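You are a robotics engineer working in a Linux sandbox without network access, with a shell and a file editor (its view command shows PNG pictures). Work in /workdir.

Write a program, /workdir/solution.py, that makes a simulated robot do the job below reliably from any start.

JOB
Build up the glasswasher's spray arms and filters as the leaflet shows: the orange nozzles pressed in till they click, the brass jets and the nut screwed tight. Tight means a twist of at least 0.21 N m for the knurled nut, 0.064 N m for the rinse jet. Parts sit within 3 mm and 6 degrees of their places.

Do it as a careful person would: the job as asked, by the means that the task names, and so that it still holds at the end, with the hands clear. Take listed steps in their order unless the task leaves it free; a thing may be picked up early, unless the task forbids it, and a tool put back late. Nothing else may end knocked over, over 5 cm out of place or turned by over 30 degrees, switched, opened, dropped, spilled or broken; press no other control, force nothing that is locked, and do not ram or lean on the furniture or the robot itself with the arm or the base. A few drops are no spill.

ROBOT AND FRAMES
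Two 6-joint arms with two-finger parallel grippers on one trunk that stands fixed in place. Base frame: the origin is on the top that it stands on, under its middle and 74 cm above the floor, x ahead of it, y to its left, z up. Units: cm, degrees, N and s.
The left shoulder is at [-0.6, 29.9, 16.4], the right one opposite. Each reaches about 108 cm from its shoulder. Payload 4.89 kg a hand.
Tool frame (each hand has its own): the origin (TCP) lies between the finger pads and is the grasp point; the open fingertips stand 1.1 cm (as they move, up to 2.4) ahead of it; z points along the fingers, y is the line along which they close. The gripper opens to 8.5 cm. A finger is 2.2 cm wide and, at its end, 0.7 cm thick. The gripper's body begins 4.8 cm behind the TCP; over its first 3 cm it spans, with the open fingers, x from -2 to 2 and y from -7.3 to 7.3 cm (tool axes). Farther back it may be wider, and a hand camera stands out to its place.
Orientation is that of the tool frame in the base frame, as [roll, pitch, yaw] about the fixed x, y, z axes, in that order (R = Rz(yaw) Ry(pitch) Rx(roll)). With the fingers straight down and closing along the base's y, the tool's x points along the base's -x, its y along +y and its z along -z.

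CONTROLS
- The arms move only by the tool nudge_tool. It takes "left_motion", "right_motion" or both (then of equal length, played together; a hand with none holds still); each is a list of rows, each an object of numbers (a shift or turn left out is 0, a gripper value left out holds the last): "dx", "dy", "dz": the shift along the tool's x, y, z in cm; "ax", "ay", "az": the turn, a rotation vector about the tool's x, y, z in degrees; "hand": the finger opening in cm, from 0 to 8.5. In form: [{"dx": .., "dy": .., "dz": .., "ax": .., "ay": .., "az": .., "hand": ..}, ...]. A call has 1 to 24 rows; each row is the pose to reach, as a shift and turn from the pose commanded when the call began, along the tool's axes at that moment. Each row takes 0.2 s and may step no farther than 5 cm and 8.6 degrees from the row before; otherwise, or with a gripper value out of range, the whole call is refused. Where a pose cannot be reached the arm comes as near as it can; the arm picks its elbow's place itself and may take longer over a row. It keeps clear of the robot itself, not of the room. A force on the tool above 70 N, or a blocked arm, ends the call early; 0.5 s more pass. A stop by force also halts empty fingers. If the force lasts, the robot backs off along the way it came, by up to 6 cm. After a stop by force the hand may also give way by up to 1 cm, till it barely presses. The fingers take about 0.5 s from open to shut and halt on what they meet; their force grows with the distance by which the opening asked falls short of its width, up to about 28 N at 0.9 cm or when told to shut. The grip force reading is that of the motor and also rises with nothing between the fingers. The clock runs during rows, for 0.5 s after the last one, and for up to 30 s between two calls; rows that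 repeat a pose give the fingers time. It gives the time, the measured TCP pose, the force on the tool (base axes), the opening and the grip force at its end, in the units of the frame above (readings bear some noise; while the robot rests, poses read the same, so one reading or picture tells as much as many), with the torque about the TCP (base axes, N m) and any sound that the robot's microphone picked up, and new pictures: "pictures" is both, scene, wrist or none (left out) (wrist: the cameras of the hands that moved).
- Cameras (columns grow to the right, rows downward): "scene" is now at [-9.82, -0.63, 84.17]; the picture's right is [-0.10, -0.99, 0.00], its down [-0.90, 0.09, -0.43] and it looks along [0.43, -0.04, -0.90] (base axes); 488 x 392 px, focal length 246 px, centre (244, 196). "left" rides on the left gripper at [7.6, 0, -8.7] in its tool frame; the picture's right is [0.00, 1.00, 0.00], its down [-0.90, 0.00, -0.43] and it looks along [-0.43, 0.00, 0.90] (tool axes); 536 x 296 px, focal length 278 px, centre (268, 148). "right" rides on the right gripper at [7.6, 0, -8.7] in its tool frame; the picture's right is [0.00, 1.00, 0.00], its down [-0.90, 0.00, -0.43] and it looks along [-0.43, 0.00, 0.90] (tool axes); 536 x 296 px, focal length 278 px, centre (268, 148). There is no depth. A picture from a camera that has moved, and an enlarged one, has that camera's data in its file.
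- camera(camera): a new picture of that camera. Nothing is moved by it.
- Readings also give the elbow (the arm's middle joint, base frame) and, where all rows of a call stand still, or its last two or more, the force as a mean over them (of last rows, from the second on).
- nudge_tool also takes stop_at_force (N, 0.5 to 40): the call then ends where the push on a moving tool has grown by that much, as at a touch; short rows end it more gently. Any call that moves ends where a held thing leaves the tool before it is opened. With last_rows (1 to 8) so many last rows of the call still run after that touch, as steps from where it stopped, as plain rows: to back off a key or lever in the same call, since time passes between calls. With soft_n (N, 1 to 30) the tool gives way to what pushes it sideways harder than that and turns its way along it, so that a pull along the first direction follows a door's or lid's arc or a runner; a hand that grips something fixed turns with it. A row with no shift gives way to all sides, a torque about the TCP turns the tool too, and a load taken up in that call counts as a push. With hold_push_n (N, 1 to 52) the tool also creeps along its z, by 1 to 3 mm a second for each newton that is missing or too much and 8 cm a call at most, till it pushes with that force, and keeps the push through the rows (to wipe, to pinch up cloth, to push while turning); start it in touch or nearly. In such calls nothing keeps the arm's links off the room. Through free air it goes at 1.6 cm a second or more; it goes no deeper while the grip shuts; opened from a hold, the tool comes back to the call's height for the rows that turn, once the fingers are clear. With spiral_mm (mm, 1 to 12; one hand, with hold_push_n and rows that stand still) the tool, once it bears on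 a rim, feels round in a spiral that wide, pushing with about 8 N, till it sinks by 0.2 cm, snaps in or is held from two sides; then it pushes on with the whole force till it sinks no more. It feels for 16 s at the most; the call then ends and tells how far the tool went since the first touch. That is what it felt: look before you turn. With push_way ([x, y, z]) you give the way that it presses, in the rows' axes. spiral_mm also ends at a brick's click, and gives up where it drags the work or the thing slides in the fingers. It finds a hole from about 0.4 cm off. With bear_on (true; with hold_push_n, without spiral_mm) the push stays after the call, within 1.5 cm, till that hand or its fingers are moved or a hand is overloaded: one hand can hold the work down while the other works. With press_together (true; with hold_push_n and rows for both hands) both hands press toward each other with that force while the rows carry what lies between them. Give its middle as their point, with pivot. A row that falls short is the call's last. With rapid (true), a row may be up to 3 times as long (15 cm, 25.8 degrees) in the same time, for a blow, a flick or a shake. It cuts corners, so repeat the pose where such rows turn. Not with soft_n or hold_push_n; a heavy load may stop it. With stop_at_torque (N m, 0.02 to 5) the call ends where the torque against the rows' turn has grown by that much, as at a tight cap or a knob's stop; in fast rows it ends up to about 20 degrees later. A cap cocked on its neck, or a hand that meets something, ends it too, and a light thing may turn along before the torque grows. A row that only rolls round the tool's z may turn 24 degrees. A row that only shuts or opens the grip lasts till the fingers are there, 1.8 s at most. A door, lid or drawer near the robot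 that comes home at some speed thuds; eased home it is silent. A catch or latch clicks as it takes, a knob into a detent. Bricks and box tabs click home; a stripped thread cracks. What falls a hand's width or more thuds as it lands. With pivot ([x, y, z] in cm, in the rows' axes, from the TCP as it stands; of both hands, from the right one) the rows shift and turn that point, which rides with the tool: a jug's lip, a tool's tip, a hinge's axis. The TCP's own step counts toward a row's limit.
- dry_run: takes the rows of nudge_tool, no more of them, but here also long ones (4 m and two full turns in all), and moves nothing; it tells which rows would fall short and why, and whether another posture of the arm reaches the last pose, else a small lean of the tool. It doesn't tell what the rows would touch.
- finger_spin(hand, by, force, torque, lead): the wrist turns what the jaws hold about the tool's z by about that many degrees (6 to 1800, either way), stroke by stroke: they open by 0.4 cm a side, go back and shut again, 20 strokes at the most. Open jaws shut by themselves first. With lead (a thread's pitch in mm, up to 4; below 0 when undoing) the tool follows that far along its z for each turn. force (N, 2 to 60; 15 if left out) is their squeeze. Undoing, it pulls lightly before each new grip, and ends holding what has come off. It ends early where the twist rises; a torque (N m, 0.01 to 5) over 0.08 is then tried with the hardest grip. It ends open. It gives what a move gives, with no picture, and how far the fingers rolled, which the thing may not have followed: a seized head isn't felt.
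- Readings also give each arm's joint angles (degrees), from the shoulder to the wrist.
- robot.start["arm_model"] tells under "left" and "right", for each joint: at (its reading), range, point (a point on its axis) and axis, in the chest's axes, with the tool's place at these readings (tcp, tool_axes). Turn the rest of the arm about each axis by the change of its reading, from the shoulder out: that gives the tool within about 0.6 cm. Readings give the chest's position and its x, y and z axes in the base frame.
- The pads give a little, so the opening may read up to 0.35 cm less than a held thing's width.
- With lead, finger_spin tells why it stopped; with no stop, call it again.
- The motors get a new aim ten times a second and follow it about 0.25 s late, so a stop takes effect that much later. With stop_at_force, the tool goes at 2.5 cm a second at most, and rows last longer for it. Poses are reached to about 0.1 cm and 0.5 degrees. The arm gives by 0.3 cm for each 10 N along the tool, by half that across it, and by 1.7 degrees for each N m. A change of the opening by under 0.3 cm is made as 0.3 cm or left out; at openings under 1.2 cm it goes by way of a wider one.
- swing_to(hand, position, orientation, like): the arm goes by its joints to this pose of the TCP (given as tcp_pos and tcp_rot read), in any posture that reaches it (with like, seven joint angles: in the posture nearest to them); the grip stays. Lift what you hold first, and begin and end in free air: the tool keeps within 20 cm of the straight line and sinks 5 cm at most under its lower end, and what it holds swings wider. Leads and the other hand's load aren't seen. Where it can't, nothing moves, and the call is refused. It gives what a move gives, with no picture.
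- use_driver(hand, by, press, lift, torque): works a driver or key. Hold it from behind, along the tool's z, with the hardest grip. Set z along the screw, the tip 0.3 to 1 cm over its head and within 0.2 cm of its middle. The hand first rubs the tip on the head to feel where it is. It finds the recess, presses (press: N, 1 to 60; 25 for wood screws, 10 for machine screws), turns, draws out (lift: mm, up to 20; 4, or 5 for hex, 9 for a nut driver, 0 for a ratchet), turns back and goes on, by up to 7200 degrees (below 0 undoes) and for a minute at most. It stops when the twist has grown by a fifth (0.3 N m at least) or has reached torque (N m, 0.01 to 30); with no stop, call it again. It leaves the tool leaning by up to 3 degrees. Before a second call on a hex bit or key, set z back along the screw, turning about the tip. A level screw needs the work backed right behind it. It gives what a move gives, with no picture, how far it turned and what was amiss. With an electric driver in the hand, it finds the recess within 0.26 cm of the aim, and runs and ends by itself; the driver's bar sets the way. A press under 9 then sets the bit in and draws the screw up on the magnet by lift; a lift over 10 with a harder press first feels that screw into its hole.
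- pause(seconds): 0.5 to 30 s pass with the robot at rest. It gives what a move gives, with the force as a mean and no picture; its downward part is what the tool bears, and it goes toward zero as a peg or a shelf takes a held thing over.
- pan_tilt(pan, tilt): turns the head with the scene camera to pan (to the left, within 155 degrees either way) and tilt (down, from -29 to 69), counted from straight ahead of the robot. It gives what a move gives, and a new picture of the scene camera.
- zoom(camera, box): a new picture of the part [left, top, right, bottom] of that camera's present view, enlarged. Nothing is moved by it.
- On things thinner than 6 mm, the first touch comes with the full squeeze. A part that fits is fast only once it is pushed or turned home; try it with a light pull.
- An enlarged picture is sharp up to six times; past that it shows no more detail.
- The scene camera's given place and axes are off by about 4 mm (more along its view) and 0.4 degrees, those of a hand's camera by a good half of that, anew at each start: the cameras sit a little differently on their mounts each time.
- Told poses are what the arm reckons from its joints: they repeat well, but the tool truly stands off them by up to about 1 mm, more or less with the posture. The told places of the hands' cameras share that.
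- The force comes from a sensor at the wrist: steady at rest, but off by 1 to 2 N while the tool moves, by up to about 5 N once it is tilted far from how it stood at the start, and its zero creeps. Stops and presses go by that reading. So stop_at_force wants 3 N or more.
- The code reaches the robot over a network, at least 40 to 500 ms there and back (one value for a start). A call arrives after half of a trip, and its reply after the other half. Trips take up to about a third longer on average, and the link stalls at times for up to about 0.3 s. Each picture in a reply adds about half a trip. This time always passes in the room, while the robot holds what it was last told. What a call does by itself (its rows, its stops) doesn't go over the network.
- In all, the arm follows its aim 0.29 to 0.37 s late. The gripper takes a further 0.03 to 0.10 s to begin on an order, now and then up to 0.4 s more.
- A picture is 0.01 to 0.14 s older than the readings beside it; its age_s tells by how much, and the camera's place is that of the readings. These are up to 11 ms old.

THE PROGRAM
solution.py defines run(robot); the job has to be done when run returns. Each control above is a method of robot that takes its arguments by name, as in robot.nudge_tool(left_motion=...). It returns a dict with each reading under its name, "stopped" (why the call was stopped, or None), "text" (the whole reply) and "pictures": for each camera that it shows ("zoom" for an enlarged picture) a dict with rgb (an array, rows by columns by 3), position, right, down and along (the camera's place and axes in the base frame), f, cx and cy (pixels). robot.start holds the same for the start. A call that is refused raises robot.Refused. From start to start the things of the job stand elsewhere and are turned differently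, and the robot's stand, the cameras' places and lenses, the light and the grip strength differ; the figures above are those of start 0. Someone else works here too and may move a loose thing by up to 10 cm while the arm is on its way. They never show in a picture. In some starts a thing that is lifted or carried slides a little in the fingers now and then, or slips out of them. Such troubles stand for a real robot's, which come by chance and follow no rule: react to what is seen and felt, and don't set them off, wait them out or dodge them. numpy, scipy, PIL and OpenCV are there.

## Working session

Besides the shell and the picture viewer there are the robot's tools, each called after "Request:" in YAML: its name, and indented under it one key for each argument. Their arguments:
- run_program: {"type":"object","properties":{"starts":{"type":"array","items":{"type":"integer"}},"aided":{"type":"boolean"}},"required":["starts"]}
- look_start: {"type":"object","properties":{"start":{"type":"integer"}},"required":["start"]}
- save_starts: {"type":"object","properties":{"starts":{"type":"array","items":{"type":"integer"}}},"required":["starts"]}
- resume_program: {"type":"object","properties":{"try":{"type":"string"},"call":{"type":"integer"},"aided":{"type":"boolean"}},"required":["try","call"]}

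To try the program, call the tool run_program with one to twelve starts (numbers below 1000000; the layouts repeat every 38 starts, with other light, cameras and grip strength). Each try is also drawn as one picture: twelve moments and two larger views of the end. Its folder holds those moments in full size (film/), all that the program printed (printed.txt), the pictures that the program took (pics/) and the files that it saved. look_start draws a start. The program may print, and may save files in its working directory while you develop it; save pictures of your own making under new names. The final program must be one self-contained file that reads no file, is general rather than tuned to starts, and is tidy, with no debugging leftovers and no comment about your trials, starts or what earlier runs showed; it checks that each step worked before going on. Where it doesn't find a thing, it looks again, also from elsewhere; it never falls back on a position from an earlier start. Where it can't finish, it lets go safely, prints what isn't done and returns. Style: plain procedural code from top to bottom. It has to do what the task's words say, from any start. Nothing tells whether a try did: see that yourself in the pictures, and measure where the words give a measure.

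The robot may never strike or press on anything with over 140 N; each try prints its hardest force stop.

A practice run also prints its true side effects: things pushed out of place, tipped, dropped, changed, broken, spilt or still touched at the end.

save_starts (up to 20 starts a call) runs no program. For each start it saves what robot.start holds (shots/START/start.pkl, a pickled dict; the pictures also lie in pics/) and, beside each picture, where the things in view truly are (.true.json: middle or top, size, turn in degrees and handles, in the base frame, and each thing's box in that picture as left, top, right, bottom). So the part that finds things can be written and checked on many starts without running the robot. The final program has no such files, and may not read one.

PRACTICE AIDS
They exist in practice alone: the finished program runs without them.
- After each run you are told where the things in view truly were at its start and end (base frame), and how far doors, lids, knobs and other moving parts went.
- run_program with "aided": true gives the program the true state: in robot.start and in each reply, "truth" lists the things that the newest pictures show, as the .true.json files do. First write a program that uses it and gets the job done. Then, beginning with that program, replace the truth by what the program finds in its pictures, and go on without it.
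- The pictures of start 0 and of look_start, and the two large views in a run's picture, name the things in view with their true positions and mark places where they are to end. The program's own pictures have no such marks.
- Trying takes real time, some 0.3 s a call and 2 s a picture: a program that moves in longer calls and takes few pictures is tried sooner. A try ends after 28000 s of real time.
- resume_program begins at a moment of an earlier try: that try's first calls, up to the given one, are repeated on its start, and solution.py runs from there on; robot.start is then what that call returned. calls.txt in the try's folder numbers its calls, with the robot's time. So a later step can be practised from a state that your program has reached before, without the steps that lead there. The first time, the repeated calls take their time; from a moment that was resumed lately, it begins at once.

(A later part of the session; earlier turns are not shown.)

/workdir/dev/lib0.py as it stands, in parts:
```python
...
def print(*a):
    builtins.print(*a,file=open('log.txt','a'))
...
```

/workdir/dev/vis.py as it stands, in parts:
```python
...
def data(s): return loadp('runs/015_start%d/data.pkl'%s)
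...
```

```bash
cd /workdir; cat dev/p2_motion.py dev/p3_camera.py dev/t7.py
```

```text
# ---------------------------------------------------------------- moving

class Setback(Exception):
    """A step did not go as planned and has to be tried afresh."""


def note(reply):
    READ.update(reply)
    return reply


def opening_now(hand):
    return float(np.clip(READ[hand + "_gripper_width"], 0, 8.5))


def send(robot, hand, poses, opening=None, **options):
    """One call of the arm through these poses."""
    back = inverse(AIM[hand])
    rows = [dict(zip(("dx", "dy", "dz", "ax", "ay", "az"), map(float, to_twist(back @ pose)))) for pose in poses]
    if opening is not None:
        rows[0]["hand"] = float(opening)
    reply = note(robot.nudge_tool(**{hand + "_motion": rows}, **options))
    gave_way = reply["stopped"] or "hold_push_n" in options or "soft_n" in options
    AIM[hand] = tool_now(hand) if gave_way else poses[-1]
    trace(hand, poses, opening, options, reply)  #D
    return reply


def line(start, end, step=4.0):
    twist = to_twist(inverse(start) @ end)
    count = int(max(length(twist[:3]) / step, length(twist[3:]) / 7.0)) + 1
    return [start @ from_twist(twist * (i + 1) / count) for i in range(count)]


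def follow(robot, hand, poses, opening=None):
    """Move through free air, and keep the commanded pose in step with the readings."""
    poses = poses + poses[-1:]
    for first in range(0, len(poses), 24):
        reply = send(robot, hand, poses[first:first + 24], opening)
        if reply["stopped"]:
            raise Setback("a move was stopped: %s" % reply["stopped"])
    error = to_twist(inverse(AIM[hand]) @ tool_now(hand))
    AIM[hand] = AIM[hand] @ from_twist(0.6 * error)
    return error


def slide(robot, hand, goal, step=4.0, opening=None):
    return follow(robot, hand, line(AIM[hand], goal, step), opening)


def line_up(robot, hand, goal):
    """Come to a nearby pose as exactly as the arm can: it ignores very small steps."""
    for _ in range(3):
        error = follow(robot, hand, line(AIM[hand], shift(z=0.4) @ goal) + [goal, goal])
        if length(error[:3]) < 0.06 and length(error[3:]) < 0.3:
            break


def joint_path(hand, start, end, fineness=1):
    count = int(np.abs(end - start).max() / 7.0) + 1
    while True:
        poses = [arm_frames(hand, q)[3] for q in np.linspace(start, end, count + 1)]
        worst = max(max(length(a[:3, 3] - b[:3, 3]) / 4.5,
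                        np.degrees(np.arccos(min(1, (np.sum(a[:3, :3] * b[:3, :3]) - 1) / 2))) / 7.8)
                    for a, b in zip(poses, poses[1:]))
        if worst <= 1:
            return np.linspace(start, end, count * fineness + 1)[1:]
        count = int(count * worst) + 1


def carried_balls(hand, opening):
    balls = hand_balls(opening)
    if hand in HELD:
        name, in_hand = HELD[hand]
        balls = np.r_[balls, moved_balls(in_hand, part_balls(WORLD[name]["kind"]))]
    return balls


def route(hand, goal):
    """Joint angles of way points to the goal, as low and direct as there is room for."""
    balls, pack = carried_balls(hand, opening_now(hand)), obstacles(hand, idle=joints_now(OTHER[hand]))
    ends = [joints_now(hand), goal]
    tools = [arm_frames(hand, q)[3] for q in ends]
    gaps = [clearance(hand, tool, balls, pack, q) for tool, q in zip(tools, ends)]

    def free(start, end):
        for q in RANDOM.permutation(joint_path(hand, start, end, 3)):
            tool = arm_frames(hand, q)[3]
            wanted = min(1.5, *(gap - 0.2 + 0.15 * length(tool[:3, 3] - near[:3, 3]) for gap, near in zip(gaps, tools)))
            if clearance(hand, tool, balls, pack, q) < wanted:
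                return False
        return True

    lowest = min(tool[2, 3] for tool in tools)
    for attempt in range(400):
        height = lowest + (3 * attempt if attempt < 9 else RANDOM.uniform(0, 32))
        stray = 0 if attempt < 9 else min(8.0, attempt / 10)
        ways = [shift(*RANDOM.normal(0, stray, 2), max(0, height - tool[2, 3])) @ tool for tool in tools]
        ways = [joints_for(hand, way) if length(way[:3, 3] - tool[:3, 3]) > 0.1 else q
                for way, tool, q in zip(ways, tools, ends)]
        if attempt >= 9 and attempt % 2:
            middle = shift(RANDOM.uniform(18, 42), RANDOM.uniform(-30, 30), max(height, 18))
            ways.insert(1, joints_for(hand, middle @ downward(RANDOM.uniform(-180, 180))))
        ways = ends[:1] + [q for q in ways if q is not None] + ends[1:]
        legs = [(a, b) for a, b in zip(ways, ways[1:]) if np.abs(a - b).max() > 0]
        if all(free(a, b) for a, b in legs):
            return legs
    raise Setback("no free way for the %s arm" % hand)


def swing(robot, hand, goal):
    poses = [arm_frames(hand, q)[3] for a, b in route(hand, goal) for q in joint_path(hand, a, b)]
    follow(robot, hand, line(AIM[hand], poses[0]) + poses[1:])
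    if np.abs(joints_now(hand) - goal).max() > 8:
        raise Setback("the %s arm fell short" % hand)


def park(robot, hand):
    if np.abs(joints_now(hand) - PARKED).max() > 8:
        swing(robot, hand, PARKED)


def travel(robot, hand, goal):
    park(robot, OTHER[hand])
    q = joints_for(hand, goal)
    if q is None:
        raise Setback("a pose is out of reach")
    swing(robot, hand, q)


def set_fingers(robot, hand, opening):
    send(robot, hand, [AIM[hand]] * 2, opening)


# ---------------------------------------------------------------- taking pictures

def as_view(picture, camera):
    pose = shift(*picture["position"])
    pose[:3, :3] = np.column_stack([picture["right"], picture["down"], picture["along"]])
    return dict(rgb=np.asarray(picture["rgb"], "f4"), told=pose, camera=camera, f=picture["f"],
                centre=np.array([picture["cx"], picture["cy"]]) - 0.5)


def eye_pose(view):
    return view["told"] @ LENS.get(view["camera"], np.eye(4))


def project(view, points):
    seen = carry(inverse(eye_pose(view)), points)
    return view["centre"] + view["f"] * seen[..., :2] / np.maximum(seen[..., 2:], 0.1)


def at_height(view, pixels, height):
    """Where the rays through these pixels meet a level plane."""
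    eye = eye_pose(view)
    flat = (np.asarray(pixels, float) - view["centre"]) / view["f"]
    rays = flat @ eye[:3, :2].T + eye[:3, 2]
    return eye[:3, 3] + rays * (height - eye[2, 3]) / np.minimum(rays[..., 2:], -1e-3)


def enlarge(robot, camera, box_):
    picture = robot.zoom(camera=camera, box=[float(v) for v in box_])["pictures"]["zoom"]
    return as_view(picture, camera)


def close_up(robot, hand, point, radius):
    """A hand camera's picture of all within a radius of a point."""
    whole = READ["wide"][hand]
    seen = carry(inverse(tool_now(hand) @ CAMERA @ LENS.get(hand, np.eye(4))), point)
    size = np.array(whole["rgb"].shape[1::-1])
    half = size / 2 * np.clip(2 * whole["f"] * radius / seen[2] / size[1], 1 / 6, 1)
    middle = np.clip(size / 2 + whole["f"] * seen[:2] / seen[2], half, size - half)
    view = enlarge(robot, hand, np.r_[middle - half, middle + half])
    view["blockers"] = placed(finger_solids(opening_now(hand)), tool_now(hand))
    return view


def overview(robot):
    """The table from the head, pieced together from enlarged pictures, with both arms out of the way."""
    for hand in SIDE:
        park(robot, hand)
    whole = as_view(note(robot.pan_tilt(pan=0, tilt=66))["pictures"]["scene"], "scene")
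    size = np.array(whole["rgb"].shape[1::-1])
    corners = project(whole, [(x, y, 0) for x in (6, 64) for y in (-52, 46)])
    low, high = np.maximum(corners.min(0), 0).astype(int), np.minimum(corners.max(0), size).astype(int)
    tile = size // 6
    centre = (whole["centre"] + 0.5 - low) * 6 - 0.5
    columns, rows = np.meshgrid(*(np.arange(n, dtype="f4") for n in (high - low) * 6))
    total, weights = np.zeros(rows.shape + (3,), "f4"), np.full(rows.shape, 1e-6, "f4")
    counts = np.ceil((high - low) / (tile - 3)).astype(int)
    for left in np.linspace(low[0], high[0] - tile[0], counts[0]).astype(int):
        for top in np.linspace(low[1], high[1] - tile[1], counts[1]).astype(int):
            piece = enlarge(robot, "scene", (left, top, left + tile[0], top + tile[1]))
            small = whole["rgb"][top:top + tile[1], left:left + tile[0]]
            ratios = (small + 1) / (cv2.resize(piece["rgb"], tuple(tile), interpolation=cv2.INTER_AREA) + 1)
            scale = piece["f"] / whole["f"] / 6
            u, v = ((grid - c) * scale + own for grid, c, own in zip((columns, rows), centre, piece["centre"]))
            weight = np.clip(np.minimum(np.minimum(u, size[0] - 1 - u), np.minimum(v, size[1] - 1 - v)), 0, 20)
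            shown = cv2.remap(piece["rgb"], u.astype("f4"), v.astype("f4"), cv2.INTER_LINEAR)
            total += shown * np.median(ratios, (0, 1)) * weight[..., None]
            weights += weight
    return dict(whole, rgb=total / weights[..., None], f=whole["f"] * 6, centre=centre)


def looking_at(point, yaw, tilt, distance):
    """The tool's pose that has a point in the middle of its camera's picture."""
    return shift(*point) @ downward(yaw, tilt) @ shift(*-carry(CAMERA, (0, 0, distance)))


def viewpoints(hand, point, name=None, distance=19.0):
    """Two free poses from which the hand's camera sees a point from well apart, or none."""
    balls, pack = carried_balls(hand, opening_now(hand)), obstacles(hand)
    sight = obstacles(hand, without=[name])
    options = []
    for tilt, extra in ((0, 0), (0, 6), (-20, 3), (20, 3), (35, 6)):
        for yaw in range(0, 360, 20):
            tool = looking_at(point, yaw, tilt, distance + extra)
            if clearance(hand, tool, balls, pack) < 1.0:
                continue
            eye, q = (tool @ CAMERA)[:3, 3], joints_for(hand, tool)
            ray = np.linspace(point + (0, 0, 0.8), eye, 20)[2:]
            hidden = min(distances(ray, sight).min(), distances(ray, packed(arm_balls(hand, q)[1])).min()) < 0.8
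            cost = abs(tilt) / 20 + extra / 6 + abs(q[5]) / 120 + 4 * hidden
            options.append((cost, tool, eye - point))
    pairs = [(a[0] + b[0] + max(0, 36 - angle(a[2], b[2])) / 4, a[1], b[1])
             for i, a in enumerate(options) for b in options[:i] if angle(a[2], b[2]) > 15]
    return min(pairs, key=lambda pair: pair[0], default=(99, None, None))
def begin(robot):
    note(robot.start)
    READ['wide']={h:as_view(robot.start['pictures'][h],h) for h in SIDE}
    for h in SIDE:
        AIM[h]=tool_now(h)
        slide(robot,h,shift(z=max(0,45-AIM[h][2,3]))@AIM[h])
def run(robot):
    T={}
    z0=robot.zoom
    class Rb:
        def __getattr__(s,n): return getattr(robot,n)
        def zoom(s,**k):
            r=z0(**k)
            for t in r.get('truth',[]): T[(t['name'],tuple(t['centre']))]=t
            return r
    rb=Rb(); begin(rb)
    D={'scene':overview(rb)}
    for i,t in enumerate(list(T.values())):
        k={'sump plate':'plate','blue parts board':'board','spray arm leaflet':'leaflet'}.get(t['name'],t['name'])
        if k not in SHAPES: continue
        c=t['centre']; p=shift(c[0],c[1],c[2]-t['size'][2]/2)@turn('z',t['yaw']+(90 if k in('plate','board','leaflet') else 0))
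        if k in('wash nozzle','rinse jet'): p=shift(z=.5)@p
        WORLD[k if k in('plate','board','leaflet') else '%s %d'%(k,i)]=dict(kind=k,pose=p,t=t)
    pl=WORLD['plate']['pose']; D['calib']=[]; D['parts']=[]
    for h in SIDE:
        for yaw,tilt,d,pt,rad in ((-90,0,26,(0,0,6),12),(0,0,26,(0,0,6),12),(90,0,26,(0,0,6),12),(180,-10,26,(0,0,6),12),(0,-25,28,(0,0,6),12),(60*SIDE[h],25,24,(0,0,8),12),
                (-90,0,20,(0,0,12),5),(30,0,20,(0,0,12),5),(120*SIDE[h],0,20,(0,0,12),5)):
            P=carry(pl,pt); tool=looking_at(P,yaw,tilt,d)
            c=clearance(h,tool,hand_balls(8.5),obstacles(h)); log(h,yaw,tilt,c)
            if c<.5: continue
            travel(rb,h,tool); D['calib'].append(close_up(rb,h,P,rad))
    jobs=[]
    for n,w in WORLD.items():
        if w['kind'] in('plate','board','leaflet'): continue
        P=np.array(w['t']['centre']); big='arm' in n
        o={h:viewpoints(h,P,n,24 if big else 22 if 'pipe' in n else 19) for h in SIDE}; h=min(o,key=lambda h:o[h][0]+.01*SIDE[h]*P[1])
        jobs.append((h,P[1],n,P,o[h]))
    for h,_,n,P,o in sorted(jobs,key=lambda j:j[:2],reverse=True):
        w=WORLD[n]; log(n,h,rd(o[0]))
        if o[1] is None: continue
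        V=[]
        try:
            for tool in o[1:]:
                travel(rb,h,tool); V.append(close_up(rb,h,P,max(w['t']['size'])/2+1.3))
        except Setback as e: log('SETBACK',e)
        D['parts'].append(dict(kind=w['kind'],truth=w['t'],views=V))
    D['truth']=list(T.values()); keep('data',D)
```

```bash
cd /workdir; cat dev/p4_vision.py
```

```text
# ---------------------------------------------------------------- fitting shapes to pictures

def outline(core, radius):
    """Points round a sweep's core, each with its outward direction."""
    count = 6 if radius < 1.3 else 9
    if core.any():
        count = 2 if radius < 0.5 else 4
    points, outward = [], []
    for quarter in range(4):
        angles = (quarter + (np.arange(count) + 0.5) / count) * np.pi / 2
        corner = core * np.sign([np.cos(angles[0]), np.sin(angles[0])])
        points += [corner] * count
        outward += [(np.cos(a), np.sin(a)) for a in angles]
        following = corner * ((-1, 1), (1, -1))[quarter % 2]
        span = length(following - corner)
        along = 0 if span == 0 else int(2.5 * np.sqrt(span)) + 1
        points += [corner + (following - corner) * (i + 0.5) / along for i in range(along)]
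        outward += [(np.cos((quarter + 1) * np.pi / 2), np.sin((quarter + 1) * np.pi / 2))] * along
    return np.array(points), np.array(outward)


def sweep_edges(profile, core, pose, eye):
    """Points, tangents, outward directions and outline flags of the edges that face an eye."""
    eye = carry(inverse(pose), eye)
    base, out = outline(core, profile[1:-1, 0].max())
    steps = np.diff(profile, axis=0)
    slopes = np.c_[steps[:, 1], -steps[:, 0]] / length(steps)[:, None]
    rims = np.dstack([base + profile[:, :1, None] * out, np.repeat(profile[:, 1:], len(out), 1)])
    normals = np.dstack([slopes[:, :1, None] * out, np.repeat(slopes[:, 1:], len(out), 1)])
    facing = ((eye - rims[:-1]) * normals).sum(2)
    before, after = facing[:-1] > 0, facing[1:] > 0
    convex = (steps[:-1, 0] * steps[1:, 1] - steps[:-1, 1] * steps[1:, 0] > 0)[:, None]
    shown = np.where(convex, before | after, before & after)
    tangents = np.broadcast_to(np.c_[-out[:, 1], out[:, 0], np.zeros(len(out))], rims[1:-1].shape)
    edges = [(rims[1:-1][shown], tangents[shown], (normals[:-1] + normals[1:])[shown], (before != after)[shown])]
    for band in range(1, len(steps) - 1):
        if slopes[band, 0] > 0.5 and length(steps[band]) > 0.3:
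            for k in np.flatnonzero(facing[band] * np.roll(facing[band], 1) < 0):
                share = facing[band, k] / (facing[band, k] - facing[band, k - 1])
                ends = rims[band:band + 2, k] * (1 - share) + rims[band:band + 2, k - 1] * share
                count = int(5 * np.sqrt(length(steps[band])))
                edges.append((ends[0] + (ends[1] - ends[0]) * (np.arange(count)[:, None] + 0.5) / count,
                              np.tile(ends[1] - ends[0], (count, 1)), np.tile(normals[band, k], (count, 1)),
                              np.ones(count, bool)))
    points, tangents, outward, flags = (np.concatenate(column) for column in zip(*edges))
    return carry(pose, points), tangents @ pose[:3, :3].T, outward @ pose[:3, :3].T, flags


def seen_edges(view, kind, pose, blockers=(), anywhere=False):
    """A shape's unhidden edge points in its own frame, their pixels, their normals there and outline flags."""
    shape = SHAPES[kind]
    camera = inverse(pose) @ eye_pose(view)
    points, tangents, outward, flags = (np.concatenate(column) for column in zip(
        *(sweep_edges(*one, camera[:3, 3]) for one in shape["sweeps"])))
    rays = camera[:3, 3] - points
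    rays /= length(rays)[:, None]
    reach = np.arange(40) * (0.1 + 0.007 * np.arange(40)) + 0.2
    pack = packed(shape["solids"] + placed(list(blockers), inverse(pose)))
    depth = distances((points + reach[:, None, None] * rays).reshape(-1, 3), pack).reshape(len(reach), -1).min(0)
    across = np.cross(tangents, rays)
    across = (across * np.sign((across * outward).sum(1))[:, None]) @ camera[:3, :2]
    pixels = project(view, carry(pose, points))
    inside = ((pixels > 3) & (pixels < np.array(view["rgb"].shape[1::-1]) - 4)).all(1)
    shown = (depth > -0.05) & (inside | anywhere) & (length(across) > 1e-3)
    return points[shown], pixels[shown], across[shown] / length(across[shown])[:, None], flags[shown]


def smoothed(view, blur):
    cache = view.setdefault("cache", {})
    if blur not in cache:
        cache[blur] = cv2.GaussianBlur(view["rgb"], (0, 0), blur)
    return cache[blur]


def ramp(values, low, high):
    return np.clip((values - low) / (high - low), 0, 1)


HUES = {"wash nozzle": (10, 29), "rinse jet": (33, 56), "thrust washer": (-14, 7), "fine sieve": (100, 155),
        "board": (200, 232)}
DARK = ("filter cup", "spacer sleeve", "knurled nut")


def tint(kind, rgb):
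    """A measure that is higher on this kind of thing than round it."""
    if kind in HUES:
        hue, saturation, _ = np.moveaxis(cv2.cvtColor(rgb + 3, cv2.COLOR_RGB2HSV), -1, 0)
        low, high = HUES[kind]
        off = np.abs((hue - (low + high) / 2 + 180) % 360 - 180) - (high - low) / 2
        return ramp(off, 5, -1) * ramp(saturation, 0.3, 0.55)
    if kind in ("spacer sleeve", "knurled nut"):
        return -np.log(rgb.max(-1) + 10)
    return np.log(rgb[..., 0] + 10) * (kind not in ("overflow pipe", "filter cup", "leaflet"))


def edge_table(view, kind, pixels, normals, flags, step, half=20):
    """For each edge point, how much each place along its normal looks like that edge."""
    image = smoothed(view, 0.7 * step)
    offsets = np.arange(-half - 1, half + 2) * step
    profiles = 0
    for aside in (-1.5, 0, 1.5):
        grid = pixels[:, None] + offsets[:, None] * normals[:, None] + aside * step * normals[:, None, ::-1] * (-1, 1)
        profiles = profiles + cv2.remap(image, grid.astype("f4"), None, cv2.INTER_LINEAR,
                                        borderMode=cv2.BORDER_REPLICATE) / 3
    level = ndimage.uniform_filter1d(profiles.mean(2), 9, axis=1)[:, 1:-1] + 30
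    contrast = length(profiles[:, 2:] - profiles[:, :-2]) / level
    table = contrast / (contrast + 0.15)
    shade = tint(kind, profiles)
    fall = shade[:, :-2] - shade[:, 2:]
    table += 0.5 * flags[:, None] * fall / (np.abs(fall) + 0.2)
    return table - ndimage.uniform_filter1d(table, 15, axis=1) * 0.7, contrast


def edge_slopes(view, pose, points, normals):
    """Pixels by which edges move along their normals for a twist of the thing, and for one of the camera."""
    own = inverse(eye_pose(view)) @ pose
    seen = carry(own, points)
    pull = view["f"] / seen[:, 2:] * np.c_[normals, -(normals * seen[:, :2]).sum(1) / seen[:, 2]]
    turned = pull @ own[:3, :3]
    return (np.c_[turned, np.radians(np.cross(points, turned))], -np.c_[pull, np.radians(np.cross(seen, pull))])


def nearest_peaks(table, contrast, within):
    """Offsets of the edges nearest to the model's, and how far each is to be trusted."""
    half = table.shape[1] // 2
    peaks = (contrast >= np.roll(contrast, 1, 1)) & (contrast > np.roll(contrast, -1, 1))
    worth = np.where(peaks, table, 0) * np.exp(-0.5 * ((np.arange(2 * half + 1) - half) / within) ** 2)
    best, rows = worth[:, 1:-1].argmax(1) + 1, np.arange(len(table))
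    a, b, c = (contrast[rows, best + i] for i in (-1, 0, 1))
    offsets = best - half + np.clip(0.5 * (a - c) / np.minimum(a - 2 * b + c, -1e-6), -0.5, 0.5)
    return offsets, np.clip(worth[rows, best], 0, 0.3) / 0.3


def edge_data(view, kind, pose, step, blockers):
    points, pixels, normals, flags = seen_edges(view, kind, pose, list(blockers) + view.get("blockers", []))
    if len(points) < 8:
        return None
    table, contrast = edge_table(view, kind, pixels, normals, flags, step)
    return (table, contrast, np.where(flags, 1.0, 0.6), *(s / step for s in edge_slopes(view, pose, points, normals)))


def pixel_scale(view, pose):
    return view["f"] / max(1.0, carry(inverse(eye_pose(view)), pose[:3, 3])[2])


def fit(views, kind, pose, spread, reach, blockers=()):
    """The pose that best explains the views' edges, and for each view the share of edges that it explains.

    spread is how far each part of the twist is expected to be off, reach how far the edges may be, in cm.
    """
    spread, start = np.array(spread, float) + 1e-6, pose
    for share in (1.0, 0.5, 0.25) if reach else ():
        data = [edge_data(view, kind, pose, max(1, round(pixel_scale(view, pose) * reach * share / 14)), blockers)
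                for view in views]
        if not any(data):
            break
        table, _, weights, slopes, _ = (np.concatenate(column) for column in zip(*filter(None, data)))
        so_far, rows = to_twist(inverse(start) @ pose), np.arange(len(table))
        mean, scatter = np.zeros(6), np.diag((spread * share) ** 2)
        for blur in (3, 2.5, 2, 1.5, 1.2, 1, 0.7, 0.7):
            twists = np.r_[[mean], RANDOM.multivariate_normal(mean, scatter, 250, method="eigh")]
            places = np.clip(np.rint(twists @ slopes.T).astype(int) + 20, 0, 40)
            scores = ndimage.gaussian_filter1d(table, blur, axis=1)[rows, places] @ weights / weights.sum()
            best = twists[np.argsort(0.002 * (((twists + so_far) / spread) ** 2).sum(1) - scores)[:25]]
            mean, scatter = best.mean(0), 0.75 * np.cov(best.T) + 0.25 * scatter
        pose = pose @ from_twist(mean)
    for within in (3.0, 2.0, 1.5, 1.5):
        data = [edge_data(view, kind, pose, 1 + (pixel_scale(view, pose) > 70), blockers) for view in views]
        if not any(data):
            break
        table, contrast, weights, slopes, _ = (np.concatenate(column) for column in zip(*filter(None, data)))
        offsets, trust = nearest_peaks(table, contrast, within)
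        weighted = slopes.T * weights * trust / 10
        pose = pose @ from_twist(np.linalg.solve(weighted @ slopes + np.diag(spread ** -2),
                                                 weighted @ offsets - to_twist(inverse(start) @ pose) / spread ** 2))
    return pose, [0.0 if not one else np.average(nearest_peaks(one[0], one[1], 1.5)[1], weights=one[2])
                  for one in data]


def calibrate(views, things):
    """Correct the cameras' told poses, and the poses of things, till all views agree."""
    cameras = sorted({view["camera"] for view in views})
    spread = np.concatenate([spread for _, spread in things] + [[0.25] * 3 + [0.25] * 3] * len(cameras)) + 1e-6
    so_far = np.zeros(len(spread))
    for step, within in ((3, 6), (3, 4), (2, 4), (2, 3), (1, 3), (1, 2), (1, 1.5), (1, 1.5)):
        matrix, vector = np.diag(spread ** -2), -so_far / spread ** 2
        for view in views:
            for i, (thing, _) in enumerate(things):
                data = edge_data(view, thing["kind"], thing["pose"], step, ())
                if data:
                    offsets, trust = nearest_peaks(data[0], data[1], within)
                    slopes = np.zeros((len(offsets), len(spread)))
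                    j = len(things) + cameras.index(view["camera"])
                    slopes[:, 6 * i:6 * i + 6], slopes[:, 6 * j:6 * j + 6] = data[3:]
                    weighted = slopes.T * data[2] * trust / 10
                    matrix, vector = matrix + weighted @ slopes, vector + weighted @ offsets
        change = np.linalg.solve(matrix, vector)
        so_far += change
        twists = [from_twist(twist) for twist in change.reshape(-1, 6)]
        for (thing, _), twist in zip(things, twists):
            thing["pose"] = thing["pose"] @ twist
        for camera, twist in zip(cameras, twists[len(things):]):
            LENS[camera] = LENS.get(camera, np.eye(4)) @ twist
```

```bash
cd /workdir; cat dev/p5_find.py; cat dev/vis.py; ls; ls tmp; cat tmp/b.py
```

```text
# ---------------------------------------------------------------- finding things

PARTS = {kind: kind for kind in ("overflow pipe", "filter cup", "fine sieve", "bearing ring", "wash arm",
                                 "spacer sleeve", "rinse arm", "thrust washer", "knurled nut")}
PARTS.update({"wash nozzle %d" % (i + 1): "wash nozzle" for i in range(6)})
PARTS.update({"rinse jet %d" % (i + 1): "rinse jet" for i in range(4)})


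def middle_of(kind):
    shape = SHAPES[kind]
    return np.array([0, 0, (shape["low"] + shape["high"]) / 2 if "low" in shape else HUB_TOP])


def place_of(thing):
    return carry(thing["pose"], middle_of(thing["kind"]))


def lean_of(pose):
    return angle(pose[:3, 2], np.array([0, 0, 1.0]))


def floor_at(points):
    """The height of the table, the board or the plate under points."""
    points = np.asarray(points, float)
    heights = np.zeros(points.shape[:-1])
    for name, half, top in (("board", (14, 36), BOARD_TOP), ("plate", (9, 14), PLATE_TOP)):
        if name in WORLD:
            over = (np.abs(carry(inverse(WORLD[name]["pose"]), points)[..., :2]) < half).all(-1)
            heights = np.where(over, WORLD[name]["pose"][2, 3] + top, heights)
    return heights


def resting(kind, yaw, lean):
    """A part's pose at rest on the plane z = 0, with its middle over the origin."""
    pose = turn("z", yaw) @ turn("y", lean) @ shift(*-middle_of(kind))
    if "tubes" not in SHAPES[kind]:
        return shift(z=middle_of(kind)[2]) @ pose
    corners = [(outer, 0, z) for outer, _, low, high in SHAPES[kind]["tubes"] for z in (low, high)]
    return shift(z=-carry(pose, corners)[:, 2].min()) @ pose


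def ways_to_rest(kind, toppled):
    """The headings and leans in which a part is looked for."""
    if "tubes" not in SHAPES[kind]:
        return [(yaw, 0) for yaw in np.arange(0, 360 if kind == "plate" else 180, 2.5)]
    lying = [(yaw, 109 if kind == "fine sieve" else 90) for yaw in range(0, 360, 18)]
    if kind in ("wash nozzle", "rinse jet"):
        return [(0, 0), (0, 180)] + lying
    leaning = [(yaw, lean) for lean in (20, 42) for yaw in range(0, 360, 45)] * (kind != "overflow pipe")
    return [(0, 0)] + leaning + (lying + [(0, 180)]) * toppled


def rescaled(view, factor):
    rgb = cv2.resize(smoothed(view, max(0.3, 0.4 / factor)), None, fx=factor, fy=factor)
    return dict(view, rgb=rgb, f=view["f"] * factor, centre=(view["centre"] + 0.5) * factor - 0.5, cache={})


def direction_maps(view, kind):
    """How much each pixel looks like an inner edge, or like the outline, for 16 directions of its normal."""
    image = smoothed(view, 0.8)
    level = cv2.blur(image.mean(2), (7, 7)) + 30
    slopes = [cv2.Sobel(image, -1, *order) / 4 for order in ((1, 0), (0, 1))]
    shade = cv2.GaussianBlur(tint(kind, image).astype("f4"), (0, 0), 0.6)
    falls = [cv2.Sobel(shade, -1, *order) / -4 for order in ((1, 0), (0, 1))]
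    directions = [(float(np.cos(a)), float(np.sin(a))) for a in np.arange(16) * np.pi / 8]
    contrast = [length(c * slopes[0] + s * slopes[1]) / level for c, s in directions[:8]]
    edges = [one / (one + 0.15) for one in contrast]
    inner = [cv2.GaussianBlur(edges[i] - 0.7 * edges[i - 4], (0, 0), 0.8) for i in range(8)] * 2
    fall = [c * falls[0] + s * falls[1] for c, s in directions]
    outer = [one + cv2.GaussianBlur(0.5 * f / (np.abs(f) + 0.2), (0, 0), 0.8) for one, f in zip(inner, fall)]
    return np.array([0.6 * one for one in inner] + outer, "f4")


def likely_pixels(view, kind, scale):
    """Where the middle of this kind of thing may be, by colour or by darkness."""
    image = smoothed(view, 0.8)
    if kind in HUES:
        return cv2.GaussianBlur(tint(kind, image), (0, 0), 0.6 * scale) > 0.15
    square = np.ones((int(6 * scale),) * 2, "u1")
    if kind == "bearing ring":
        ratio = (cv2.morphologyEx(image.min(2), cv2.MORPH_OPEN, square) + 5) / (image.min(2) + 5)
        return cv2.GaussianBlur(ratio, (0, 0), scale) < 0.93
    ratio = (image.max(2) + 5) / (cv2.morphologyEx(image.max(2), cv2.MORPH_CLOSE, square) + 5)
    if kind == "overflow pipe":
        return ratio > 0
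    return cv2.GaussianBlur(ratio, (0, 0), (0.3 if "arm" in kind else 0.8) * scale) < 0.8


def in_sight(view, points):
    """Which points lie on the table with nothing big between them and the camera."""
    solids = ROOM[1:] + view.get("blockers", [])
    if "leaflet" in WORLD:
        solids = solids + placed(SHAPES["leaflet"]["solids"], WORLD["leaflet"]["pose"])
    if "board" in WORLD:
        solids = solids + placed([TRAY], WORLD["board"]["pose"])
    rays = eye_pose(view)[:3, 3] - points
    rays /= length(rays)[:, None]
    pack = packed(solids)
    return np.all([distances(points + reach * rays, pack) > -0.9 for reach in (0, 2, 5, 8, 11, 15)], 0)


def candidates(view, kind, count, near=None, toppled=False):
    """The poses at which a kind's edges match a picture best; near is (point, radius) to search only there."""
    reference = np.array([33.0, 0, 0]) if near is None else near[0]
    scale = 14 if kind in ("wash nozzle", "rinse jet") else 10 if "tubes" in SHAPES[kind] else 6
    view = rescaled(view, scale / pixel_scale(view, shift(*reference)))
    rows, columns = np.nonzero(likely_pixels(view, kind, scale)[::2, ::2])
    pixels = np.c_[columns, rows] * 2
    rise = middle_of(kind)[2] - SHAPES[kind].get("low", 0)
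    points = at_height(view, pixels, BOARD_TOP + rise)
    floors = floor_at(points)
    points = at_height(view, pixels, floors[:, None] + rise)
    allowed = np.ones(len(points), bool) if near is None else length((points - near[0])[:, :2]) < near[1]
    allowed[allowed] = in_sight(view, points[allowed])
    pixels, points, floors = pixels[allowed], points[allowed], floors[allowed]
    maps = np.pad(direction_maps(view, kind), ((0, 0), (120, 120), (120, 120)))
    cells = (points[:, :2] - reference[:2]) // (14 if scale > 6 else 22) @ (1, 100) if near is None else np.zeros(len(points))
    found = []
    for cell in np.unique(cells):
        own = np.flatnonzero(cells == cell)
        centre = points[own].mean(0)
        for yaw, lean in ways_to_rest(kind, toppled):
            rest = resting(kind, yaw, lean)
            lift = carry(rest, middle_of(kind))[2]
            pose = shift(*centre[:2], floors[own].mean()) @ rest
            _, edge, normals, flags = seen_edges(dict(view, blockers=[]), kind, pose, anywhere=True)
            few = slice(None, None, len(edge) // 70 + 1)
            offsets = np.rint(edge - project(view, carry(pose, middle_of(kind))))[few].astype(int).clip(-119, 119) + 120
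            layers = np.rint(np.arctan2(normals[:, 1], normals[:, 0]) * 8 / np.pi).astype(int) % 16 + 16 * flags
            scores = maps[layers[few], pixels[own, 1:] + offsets[:, 1], pixels[own, :1] + offsets[:, 0]].mean(1)
            for _ in range(3):
                best = own[scores.argmax()]
                spot = at_height(view, pixels[best], floors[best] + lift)
                found.append((scores.max(), shift(*spot[:2], floors[best]) @ rest))
                scores[length(pixels[own] - pixels[best]) < scale] = -1
    chosen = []
    for score, pose in sorted(found, key=lambda pair: -pair[0]):
        same = [other for other in chosen
                if length((carry(pose, middle_of(kind)) - carry(other, middle_of(kind)))[:2]) < 1]
        if score > 0.05 and len(chosen) < count and len(same) < 3 and all(
                angle(pose[:3, 2], other[:3, 2]) > 30 for other in same):
            chosen.append(pose)
    return chosen


def freedom(kind, sideways, upward, lean):
    """The spread of a part's twist: turned parts have no turn of their own."""
    if "tubes" in SHAPES[kind]:
        return [sideways, sideways, max(sideways, upward), lean, lean, 0]
    return [sideways, sideways, upward, lean / 10, lean / 10, 2 * sideways + 0.5]


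def find_board(view):
    blue = (cv2.GaussianBlur(tint("board", smoothed(view, 2)), (0, 0), 2) > 0.3).astype("u1")
    joined = cv2.morphologyEx(blue, cv2.MORPH_CLOSE, np.ones((1, 71), "u1"))
    _, labels, stats, _ = cv2.connectedComponentsWithStats(joined)
    if len(stats) < 2:
        raise Setback("the parts board is not to be seen")
    rows, columns = np.nonzero((labels == 1 + stats[1:, 4].argmax())[::3, ::3])
    (x, y), _, yaw = cv2.minAreaRect(at_height(view, np.c_[columns, rows] * 3, BOARD_TOP)[:, :2].astype("f4"))
    pose, _ = fit([view], "board", shift(x, y) @ turn("z", (yaw + 45) % 90 - 45), [1, 1, 0.3, 0, 0, 1], 2)
    pose[2, 3] = 0
    WORLD["board"] = dict(kind="board", pose=pose)


def find_leaflet(view):
    guesses = [WORLD["board"]["pose"] @ shift(x, y) for x in (22, 26, 30) for y in range(-15, 16, 3)]
    fits = [fit([view], "leaflet", guess, [1.5, 1.5, 0, 0, 0, 3], 3) for guess in guesses]
    WORLD["leaflet"] = dict(kind="leaflet", pose=max(fits, key=lambda pair: pair[1][0])[0])


def sightings(view, kind, count, near=None, toppled=False):
    """Candidates fitted to the picture, as (match, pose), the best first."""
    fits = [fit([view], kind, pose, freedom(kind, 0.2, 0.2, 6), 0.5)
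            for pose in candidates(view, kind, count, near, toppled)]
    return sorted(((match[0], pose) for pose, match in fits), key=lambda pair: -pair[0])


def assign(view, wanted, toppled=False):
    """Find the wanted things in a picture, none of them where a known thing is, and note them."""
    taken = [place_of(thing) for name, thing in WORLD.items() if name not in wanted and name in PARTS]
    spots, best = [], {}
    for kind in sorted({PARTS[name] for name in wanted}):
        many = list(PARTS.values()).count(kind)
        for match, pose in sightings(view, kind, 5 + 3 * many, toppled=toppled):
            place = carry(pose, middle_of(kind))
            if match > 0.68 and not any(length((place - other)[:2]) < 1.1 for other in taken):
                if not any(length((place - spot)[:2]) < 1.3 for spot in spots):
                    spots.append(place)
                best.setdefault((kind, np.argmin([length((place - spot)[:2]) for spot in spots])), (match, pose))
    matches = np.array([[best.get((PARTS[name], i), (0,))[0] for i in range(len(spots))] for name in wanted])
    for name in wanted:
        WORLD.pop(name, None)
    for row, column in zip(*linear_sum_assignment(matches ** 3, maximize=True)):
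        if matches[row, column]:
            WORLD[wanted[row]] = dict(kind=PARTS[wanted[row]], pose=best[PARTS[wanted[row]], column][1],
                                      match=matches[row, column])


def neighbours(name, point, within=10):
    """The solids of the other things near a point."""
    solids = [solid for other, thing in WORLD.items() if other != name and thing["kind"] != "leaflet"
              and other not in [held for held, _ in HELD.values()]
              for solid in placed(SHAPES[thing["kind"]]["solids"], thing["pose"])] + ROOM[4:6]
    return [solid for solid in solids if distances(point[None], packed([solid]))[0] < within]


def measure(views, name):
    """A part's pose from close pictures, and the share of its edges that the worse of them shows."""
    thing = WORLD[name]
    kind, place = thing["kind"], place_of(thing)
    guesses = [thing["pose"]] + [pose for view in views for pose in candidates(view, kind, 3, (place, 1.3), True)]
    blockers = [solid for solid in neighbours(name, place) if solid[1][0] > 2 or solid[1][2] > 1.5]
    fits = [fit(views, kind, guess, freedom(kind, 0.35, 0.5, 8), 0.9) for guess in guesses]
    pose, _ = max(fits, key=lambda pair: sum(pair[1]))
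    pose, matches = fit(views, kind, pose, freedom(kind, 0.1, 0.1, 3), 0.25)
    return pose, min(matches)
import sys,glob,os
os.chdir('/workdir')
for f in ('p1_model','dbg','p2_motion','p3_camera','p4_vision','p5_find'):
    if os.path.exists('dev/%s.py'%f): exec(compile(open('dev/%s.py'%f).read(),f,'exec'))
from PIL import Image
def log(*a): pass
def big(o):
    if isinstance(o,dict): return {k:(v.astype('f4') if k=='rgb' else big(v)) for k,v in o.items()}
    if isinstance(o,list): return [big(v) for v in o]
    return o
def loadp(f): return big(pickle.load(open(f,'rb')))
def data(s): return loadp('runs/015_start%d/data.pkl'%s)
STARTS=[0,3,5,6,7,8,11,13,16,17]
def tr(D,name): return [t for t in D['truth'] if t['name']==name]
def overlay(view,items,k=1,crop=None,gamma=1):
    im=(np.clip(view['rgb']/255,0,1)**gamma*255).astype('u1'); im=cv2.resize(im,None,fx=k,fy=k,interpolation=cv2.INTER_CUBIC)
    for kind,pose in items:
        _,px,n,fl=seen_edges(view,kind,pose,view.get('blockers',[]))
        for p,f in zip(px,fl): cv2.circle(im,tuple(np.rint(((p+.5)*k-.5)*16).astype(int).tolist()),14,(0,255,0) if f else (255,0,255),-1,cv2.LINE_AA,4)
    return im
def sheet(ims,cols,name='tmp/m.png',scale=1):
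    h=max(i.shape[0] for i in ims); w=max(i.shape[1] for i in ims); R=(len(ims)+cols-1)//cols
    W=np.zeros((h*R,w*cols,3),'u1')
    for k,i in enumerate(ims): W[k//cols*h:k//cols*h+i.shape[0],k%cols*w:k%cols*w+i.shape[1]]=i
    if scale!=1: W=cv2.resize(W,None,fx=scale,fy=scale,interpolation=cv2.INTER_AREA)
    Image.fromarray(W).save(name)
dev
pics
runs
shots
solution.py
start0
tmp
1.txt
2.txt
a.png
a.py
b.png
b.py
c.py
k.py
lay.py
m.png
m1.py
m2.py
m6.png
m7.png
o0.png
o11.png
o13.png
o16.png
o17.png
o3.png
o5.png
o6.png
o7.png
o8.png
parts.pkl
plate.pkl
s0.png
s1.png
s2.png
s3.png
exec(open('/workdir/dev/vis.py').read())
for s in map(int,sys.argv[1:]):
    D=data(s); v=D['scene']; WORLD.clear(); LENS.clear(); t0=time.time()
    find_board(v); find_leaflet(v)
    S=sightings(v,'plate',3,(WORLD['board']['pose'][:3,3],20)); WORLD['plate']=dict(kind='plate',pose=S[0][1]); WORLD['plate']['pose'][2,3]=1.2
    WORLD['plate']['pose']=shift(*S[0][1][:3,3])@turn('z',heading(S[0][1][:3,0]))
    for vv in D['calib'][:1]: WORLD['plate']['pose']=fit(D['calib'][:5],'plate',WORLD['plate']['pose'],[.6,.6,0,0,0,1],1.5)[0]
    calibrate(D['calib'],[(WORLD['plate'],[.5,.5,.03,.03,.03,1])])
    calibrate([v],[(WORLD['plate'],[.01]*6),(WORLD['board'],[1,1,.03,.03,.03,1])]); find_leaflet(v)
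    print(s,'board',rd(to_twist(WORLD['board']['pose'])[[0,1,2,5]]),'leaf',rd(to_twist(WORLD['leaflet']['pose'])[[0,1,5]],1),tr(D,'spray arm leaflet')[0]['centre'][:2],'plate',rd(to_twist(WORLD['plate']['pose'])[[0,1,5]]),'%.0fs'%(time.time()-t0))
    assign(v,list(PARTS)); out=[]; E=[]
    for n,k in PARTS.items():
        if n not in WORLD: out.append(n+' MISSING'); continue
        c=place_of(WORLD[n]); P=[p for p in D['parts'] if p['kind']==k and length((c-p['truth']['centre'])[:2])<1.3]
        if not P: out.append('%s ?(%.0f,%.0f) %.2f'%(n,c[0],c[1],WORLD[n]['match'])); continue
        if len(P[0]['views'])<2: continue
        t=P[0]['truth']; pose,m=measure(P[0]['views'],n); e=carry(pose,middle_of(k))-t['centre']; dl=lean_of(pose)-t['tilt']; E.append([*np.abs(e),abs(dl),m,WORLD[n]['match']])
        if np.abs(e).max()>.16 or abs(dl)>2.5 or m<.65: out.append('%s e%s lean %.0f/%d m%.2f'%(n,rd(e),lean_of(pose),t['tilt'],m))
    print('    med',rd(np.median(E,0)),'minmatch',rd(np.min(E,0)[4:]),'%.0fs'%(time.time()-t0),'; '.join(out))
    Image.fromarray(overlay(v,[(w['kind'],w['pose']) for w in WORLD.values()])).save('tmp/o%d.png'%s)
```

View /workdir/start0/pics/000_scene.png

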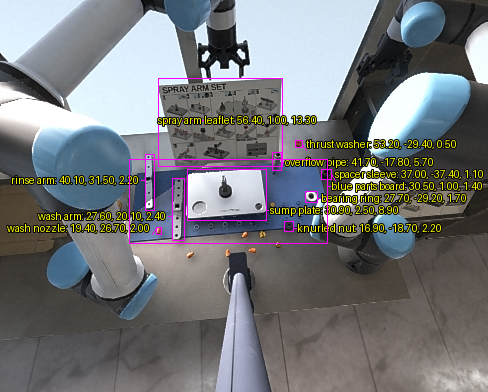

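View /workdir/tmp/o0.png

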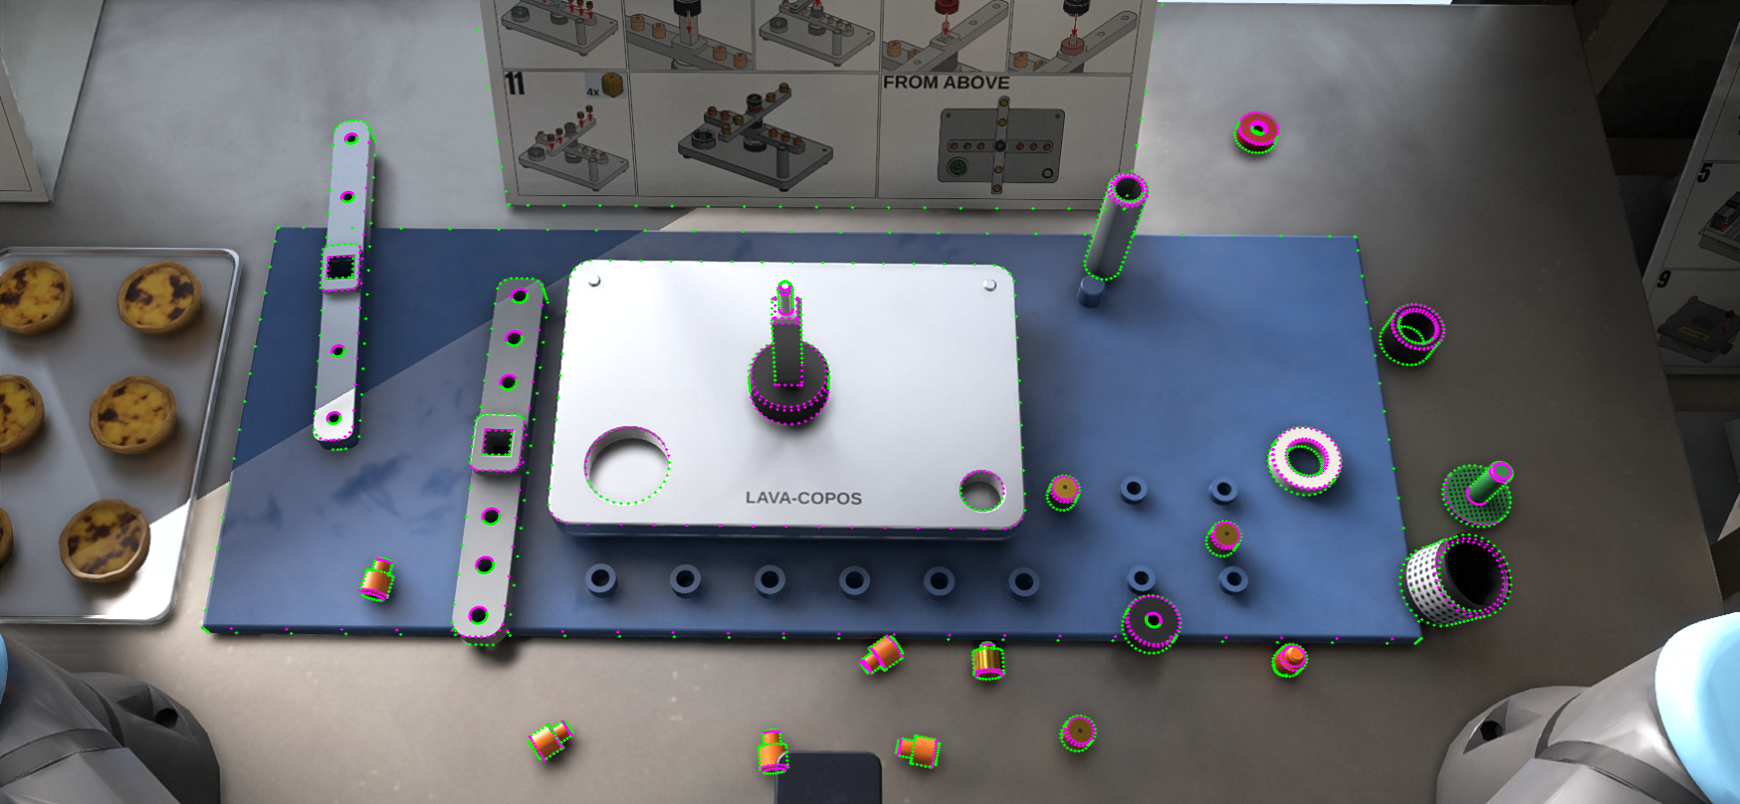

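```bash
cd /workdir; cat > tmp/c.py <<'E'
exec(open('/workdir/dev/vis.py').read())
D=data(0)
for t in D['truth'][:40]:
    print({k:v for k,v in t.items() if k not in('box',)})
E
python3 tmp/c.py | cut -c1-260; ls runs | tail -20; ls runs/015_start0
```

```text
{'name': 'sump plate', 'centre': [30.9, 2.5, 8.9], 'size': [28.0, 18.0, 15.4], 'yaw': -90.0, 'tilt': 0, 'foot_top_z': [1.2, 16.6]}
{'name': 'filter cup', 'centre': [19.6, -36.6, 2.6], 'size': [4.8, 4.8, 3.8], 'yaw': 87.0, 'tilt': 22, 'foot_top_z': [-0.1, 5.3]}
{'name': 'fine sieve', 'centre': [26.0, -40.0, 2.1], 'size': [4.0, 4.0, 4.2], 'yaw': 5.0, 'tilt': 0, 'foot_top_z': [0.0, 4.2]}
{'name': 'overflow pipe', 'centre': [41.7, -17.8, 5.7], 'size': [2.4, 2.3, 9.0], 'yaw': -95.0, 'tilt': 0, 'foot_top_z': [1.2, 10.2]}
{'name': 'bearing ring', 'centre': [27.7, -29.2, 1.7], 'size': [4.2, 4.2, 1.0], 'yaw': -12.0, 'tilt': 0, 'foot_top_z': [1.2, 2.2]}
{'name': 'wash arm', 'centre': [27.6, 20.1, 2.4], 'size': [24.0, 3.0, 2.4], 'yaw': 179.0, 'tilt': 0, 'foot_top_z': [1.2, 3.6]}
{'name': 'spacer sleeve', 'centre': [37.0, -37.4, 1.1], 'size': [3.3, 3.3, 2.2], 'yaw': -79.0, 'tilt': 0, 'foot_top_z': [0.0, 2.2]}
{'name': 'rinse arm', 'centre': [40.1, 31.5, 2.2], 'size': [24.0, 2.4, 2.0], 'yaw': 5.0, 'tilt': 0, 'foot_top_z': [1.2, 3.2]}
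{'name': 'thrust washer', 'centre': [53.2, -29.4, 0.5], 'size': [2.8, 2.8, 1.0], 'yaw': 111.0, 'tilt': 0, 'foot_top_z': [0.0, 1.0]}
{'name': 'knurled nut', 'centre': [16.9, -18.7, 2.2], 'size': [3.2, 3.2, 1.9], 'yaw': 53.0, 'tilt': 0, 'foot_top_z': [1.2, 3.1]}
{'name': 'wash nozzle', 'centre': [19.4, 26.7, 2.0], 'size': [1.6, 1.6, 2.3], 'yaw': 1.0, 'tilt': 90, 'foot_top_z': [1.2, 2.8]}
{'name': 'wash nozzle', 'centre': [15.3, -3.0, 0.8], 'size': [1.6, 1.6, 2.3], 'yaw': 36.0, 'tilt': 90, 'foot_top_z': [-0.3, 1.9]}
{'name': 'wash nozzle', 'centre': [9.6, 3.2, 0.8], 'size': [1.6, 1.6, 2.3], 'yaw': 7.0, 'tilt': 90, 'foot_top_z': [0.0, 1.6]}
{'name': 'wash nozzle', 'centre': [9.7, -5.1, 0.8], 'size': [1.6, 1.6, 2.3], 'yaw': 81.0, 'tilt': 90, 'foot_top_z': [0.0, 1.6]}
{'name': 'wash nozzle', 'centre': [10.2, 15.8, 0.8], 'size': [1.6, 1.6, 2.3], 'yaw': -56.0, 'tilt': 90, 'foot_top_z': [0.0, 1.6]}
{'name': 'rinse jet', 'centre': [22.3, -23.5, 2.2], 'size': [1.8, 1.8, 1.9], 'yaw': -136.0, 'tilt': 0, 'foot_top_z': [1.2, 3.1]}
{'name': 'rinse jet', 'centre': [25.2, -14.1, 2.2], 'size': [1.8, 1.8, 1.9], 'yaw': 141.0, 'tilt': 0, 'foot_top_z': [1.2, 3.1]}
{'name': 'wash nozzle', 'centre': [15.3, -27.0, 1.2], 'size': [1.6, 1.6, 2.3], 'yaw': 67.0, 'tilt': 180, 'foot_top_z': [0.0, 2.3]}
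{'name': 'rinse jet', 'centre': [15.1, -9.3, 0.9], 'size': [1.8, 1.8, 1.9], 'yaw': -88.0, 'tilt': 90, 'foot_top_z': [-0.4, 2.1]}
{'name': 'blue parts board', 'centre': [30.5, 1.0, 1.4], 'size': [72.0, 28.0, 2.8], 'yaw': -90.0, 'tilt': 0, 'foot_top_z': [0.0, 2.8]}
{'name': 'spray arm leaflet', 'centre': [56.4, 1.0, 13.3], 'size': [42.0, 19.3, 26.5], 'yaw': -90.0, 'tilt': 0, 'foot_top_z': [0.0, 26.5]}
{'name': 'tart', 'centre': [30.0, 43.3, 1.4], 'size': [5.2, 5.2, 2.0], 'yaw': -99.0, 'tilt': 0, 'foot_top_z': [0.4, 2.4]}
{'name': 'tart', 'centre': [21.6, 43.3, 1.4], 'size': [5.2, 5.2, 2.0], 'yaw': 147.0, 'tilt': 0, 'foot_top_z': [0.4, 2.4]}
{'name': 'baking tray', 'centre': [30.0, 47.4, 0.4], 'size': [16.5, 26.0, 0.8], 'yaw': 90.0, 'tilt': 0, 'foot_top_z': [0.0, 0.8]}
{'name': 'tart', 'centre': [38.4, 43.3, 1.4], 'size': [5.2, 5.2, 2.0], 'yaw': 15.0, 'tilt': 0, 'foot_top_z': [0.4, 2.4]}
{'name': 'tart', 'centre': [21.6, 51.6, 1.4], 'size': [5.2, 5.2, 2.0], 'yaw': 90.0, 'tilt': 0, 'foot_top_z': [0.4, 2.4]}
{'name': 'tart', 'centre': [38.4, 51.6, 1.4], 'size': [5.2, 5.2, 2.0], 'yaw': -42.0, 'tilt': 0, 'foot_top_z': [0.4, 2.4]}
{'name': 'tart', 'centre': [30.0, 51.6, 1.4], 'size': [5.2, 5.2, 2.0], 'yaw': -156.0, 'tilt': 0, 'foot_top_z': [0.4, 2.4]}
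010_start14
010_start15
010_start16
010_start17
010_start18
010_start19
011_start0
012_start0
013_start0
014_start0
015_start0
015_start11
015_start13
015_start16
015_start17
015_start3
015_start5
015_start6
015_start7
015_start8
calls.txt
data.pkl
film
film.png
log.txt
pics
printed.txt
solution.py
```

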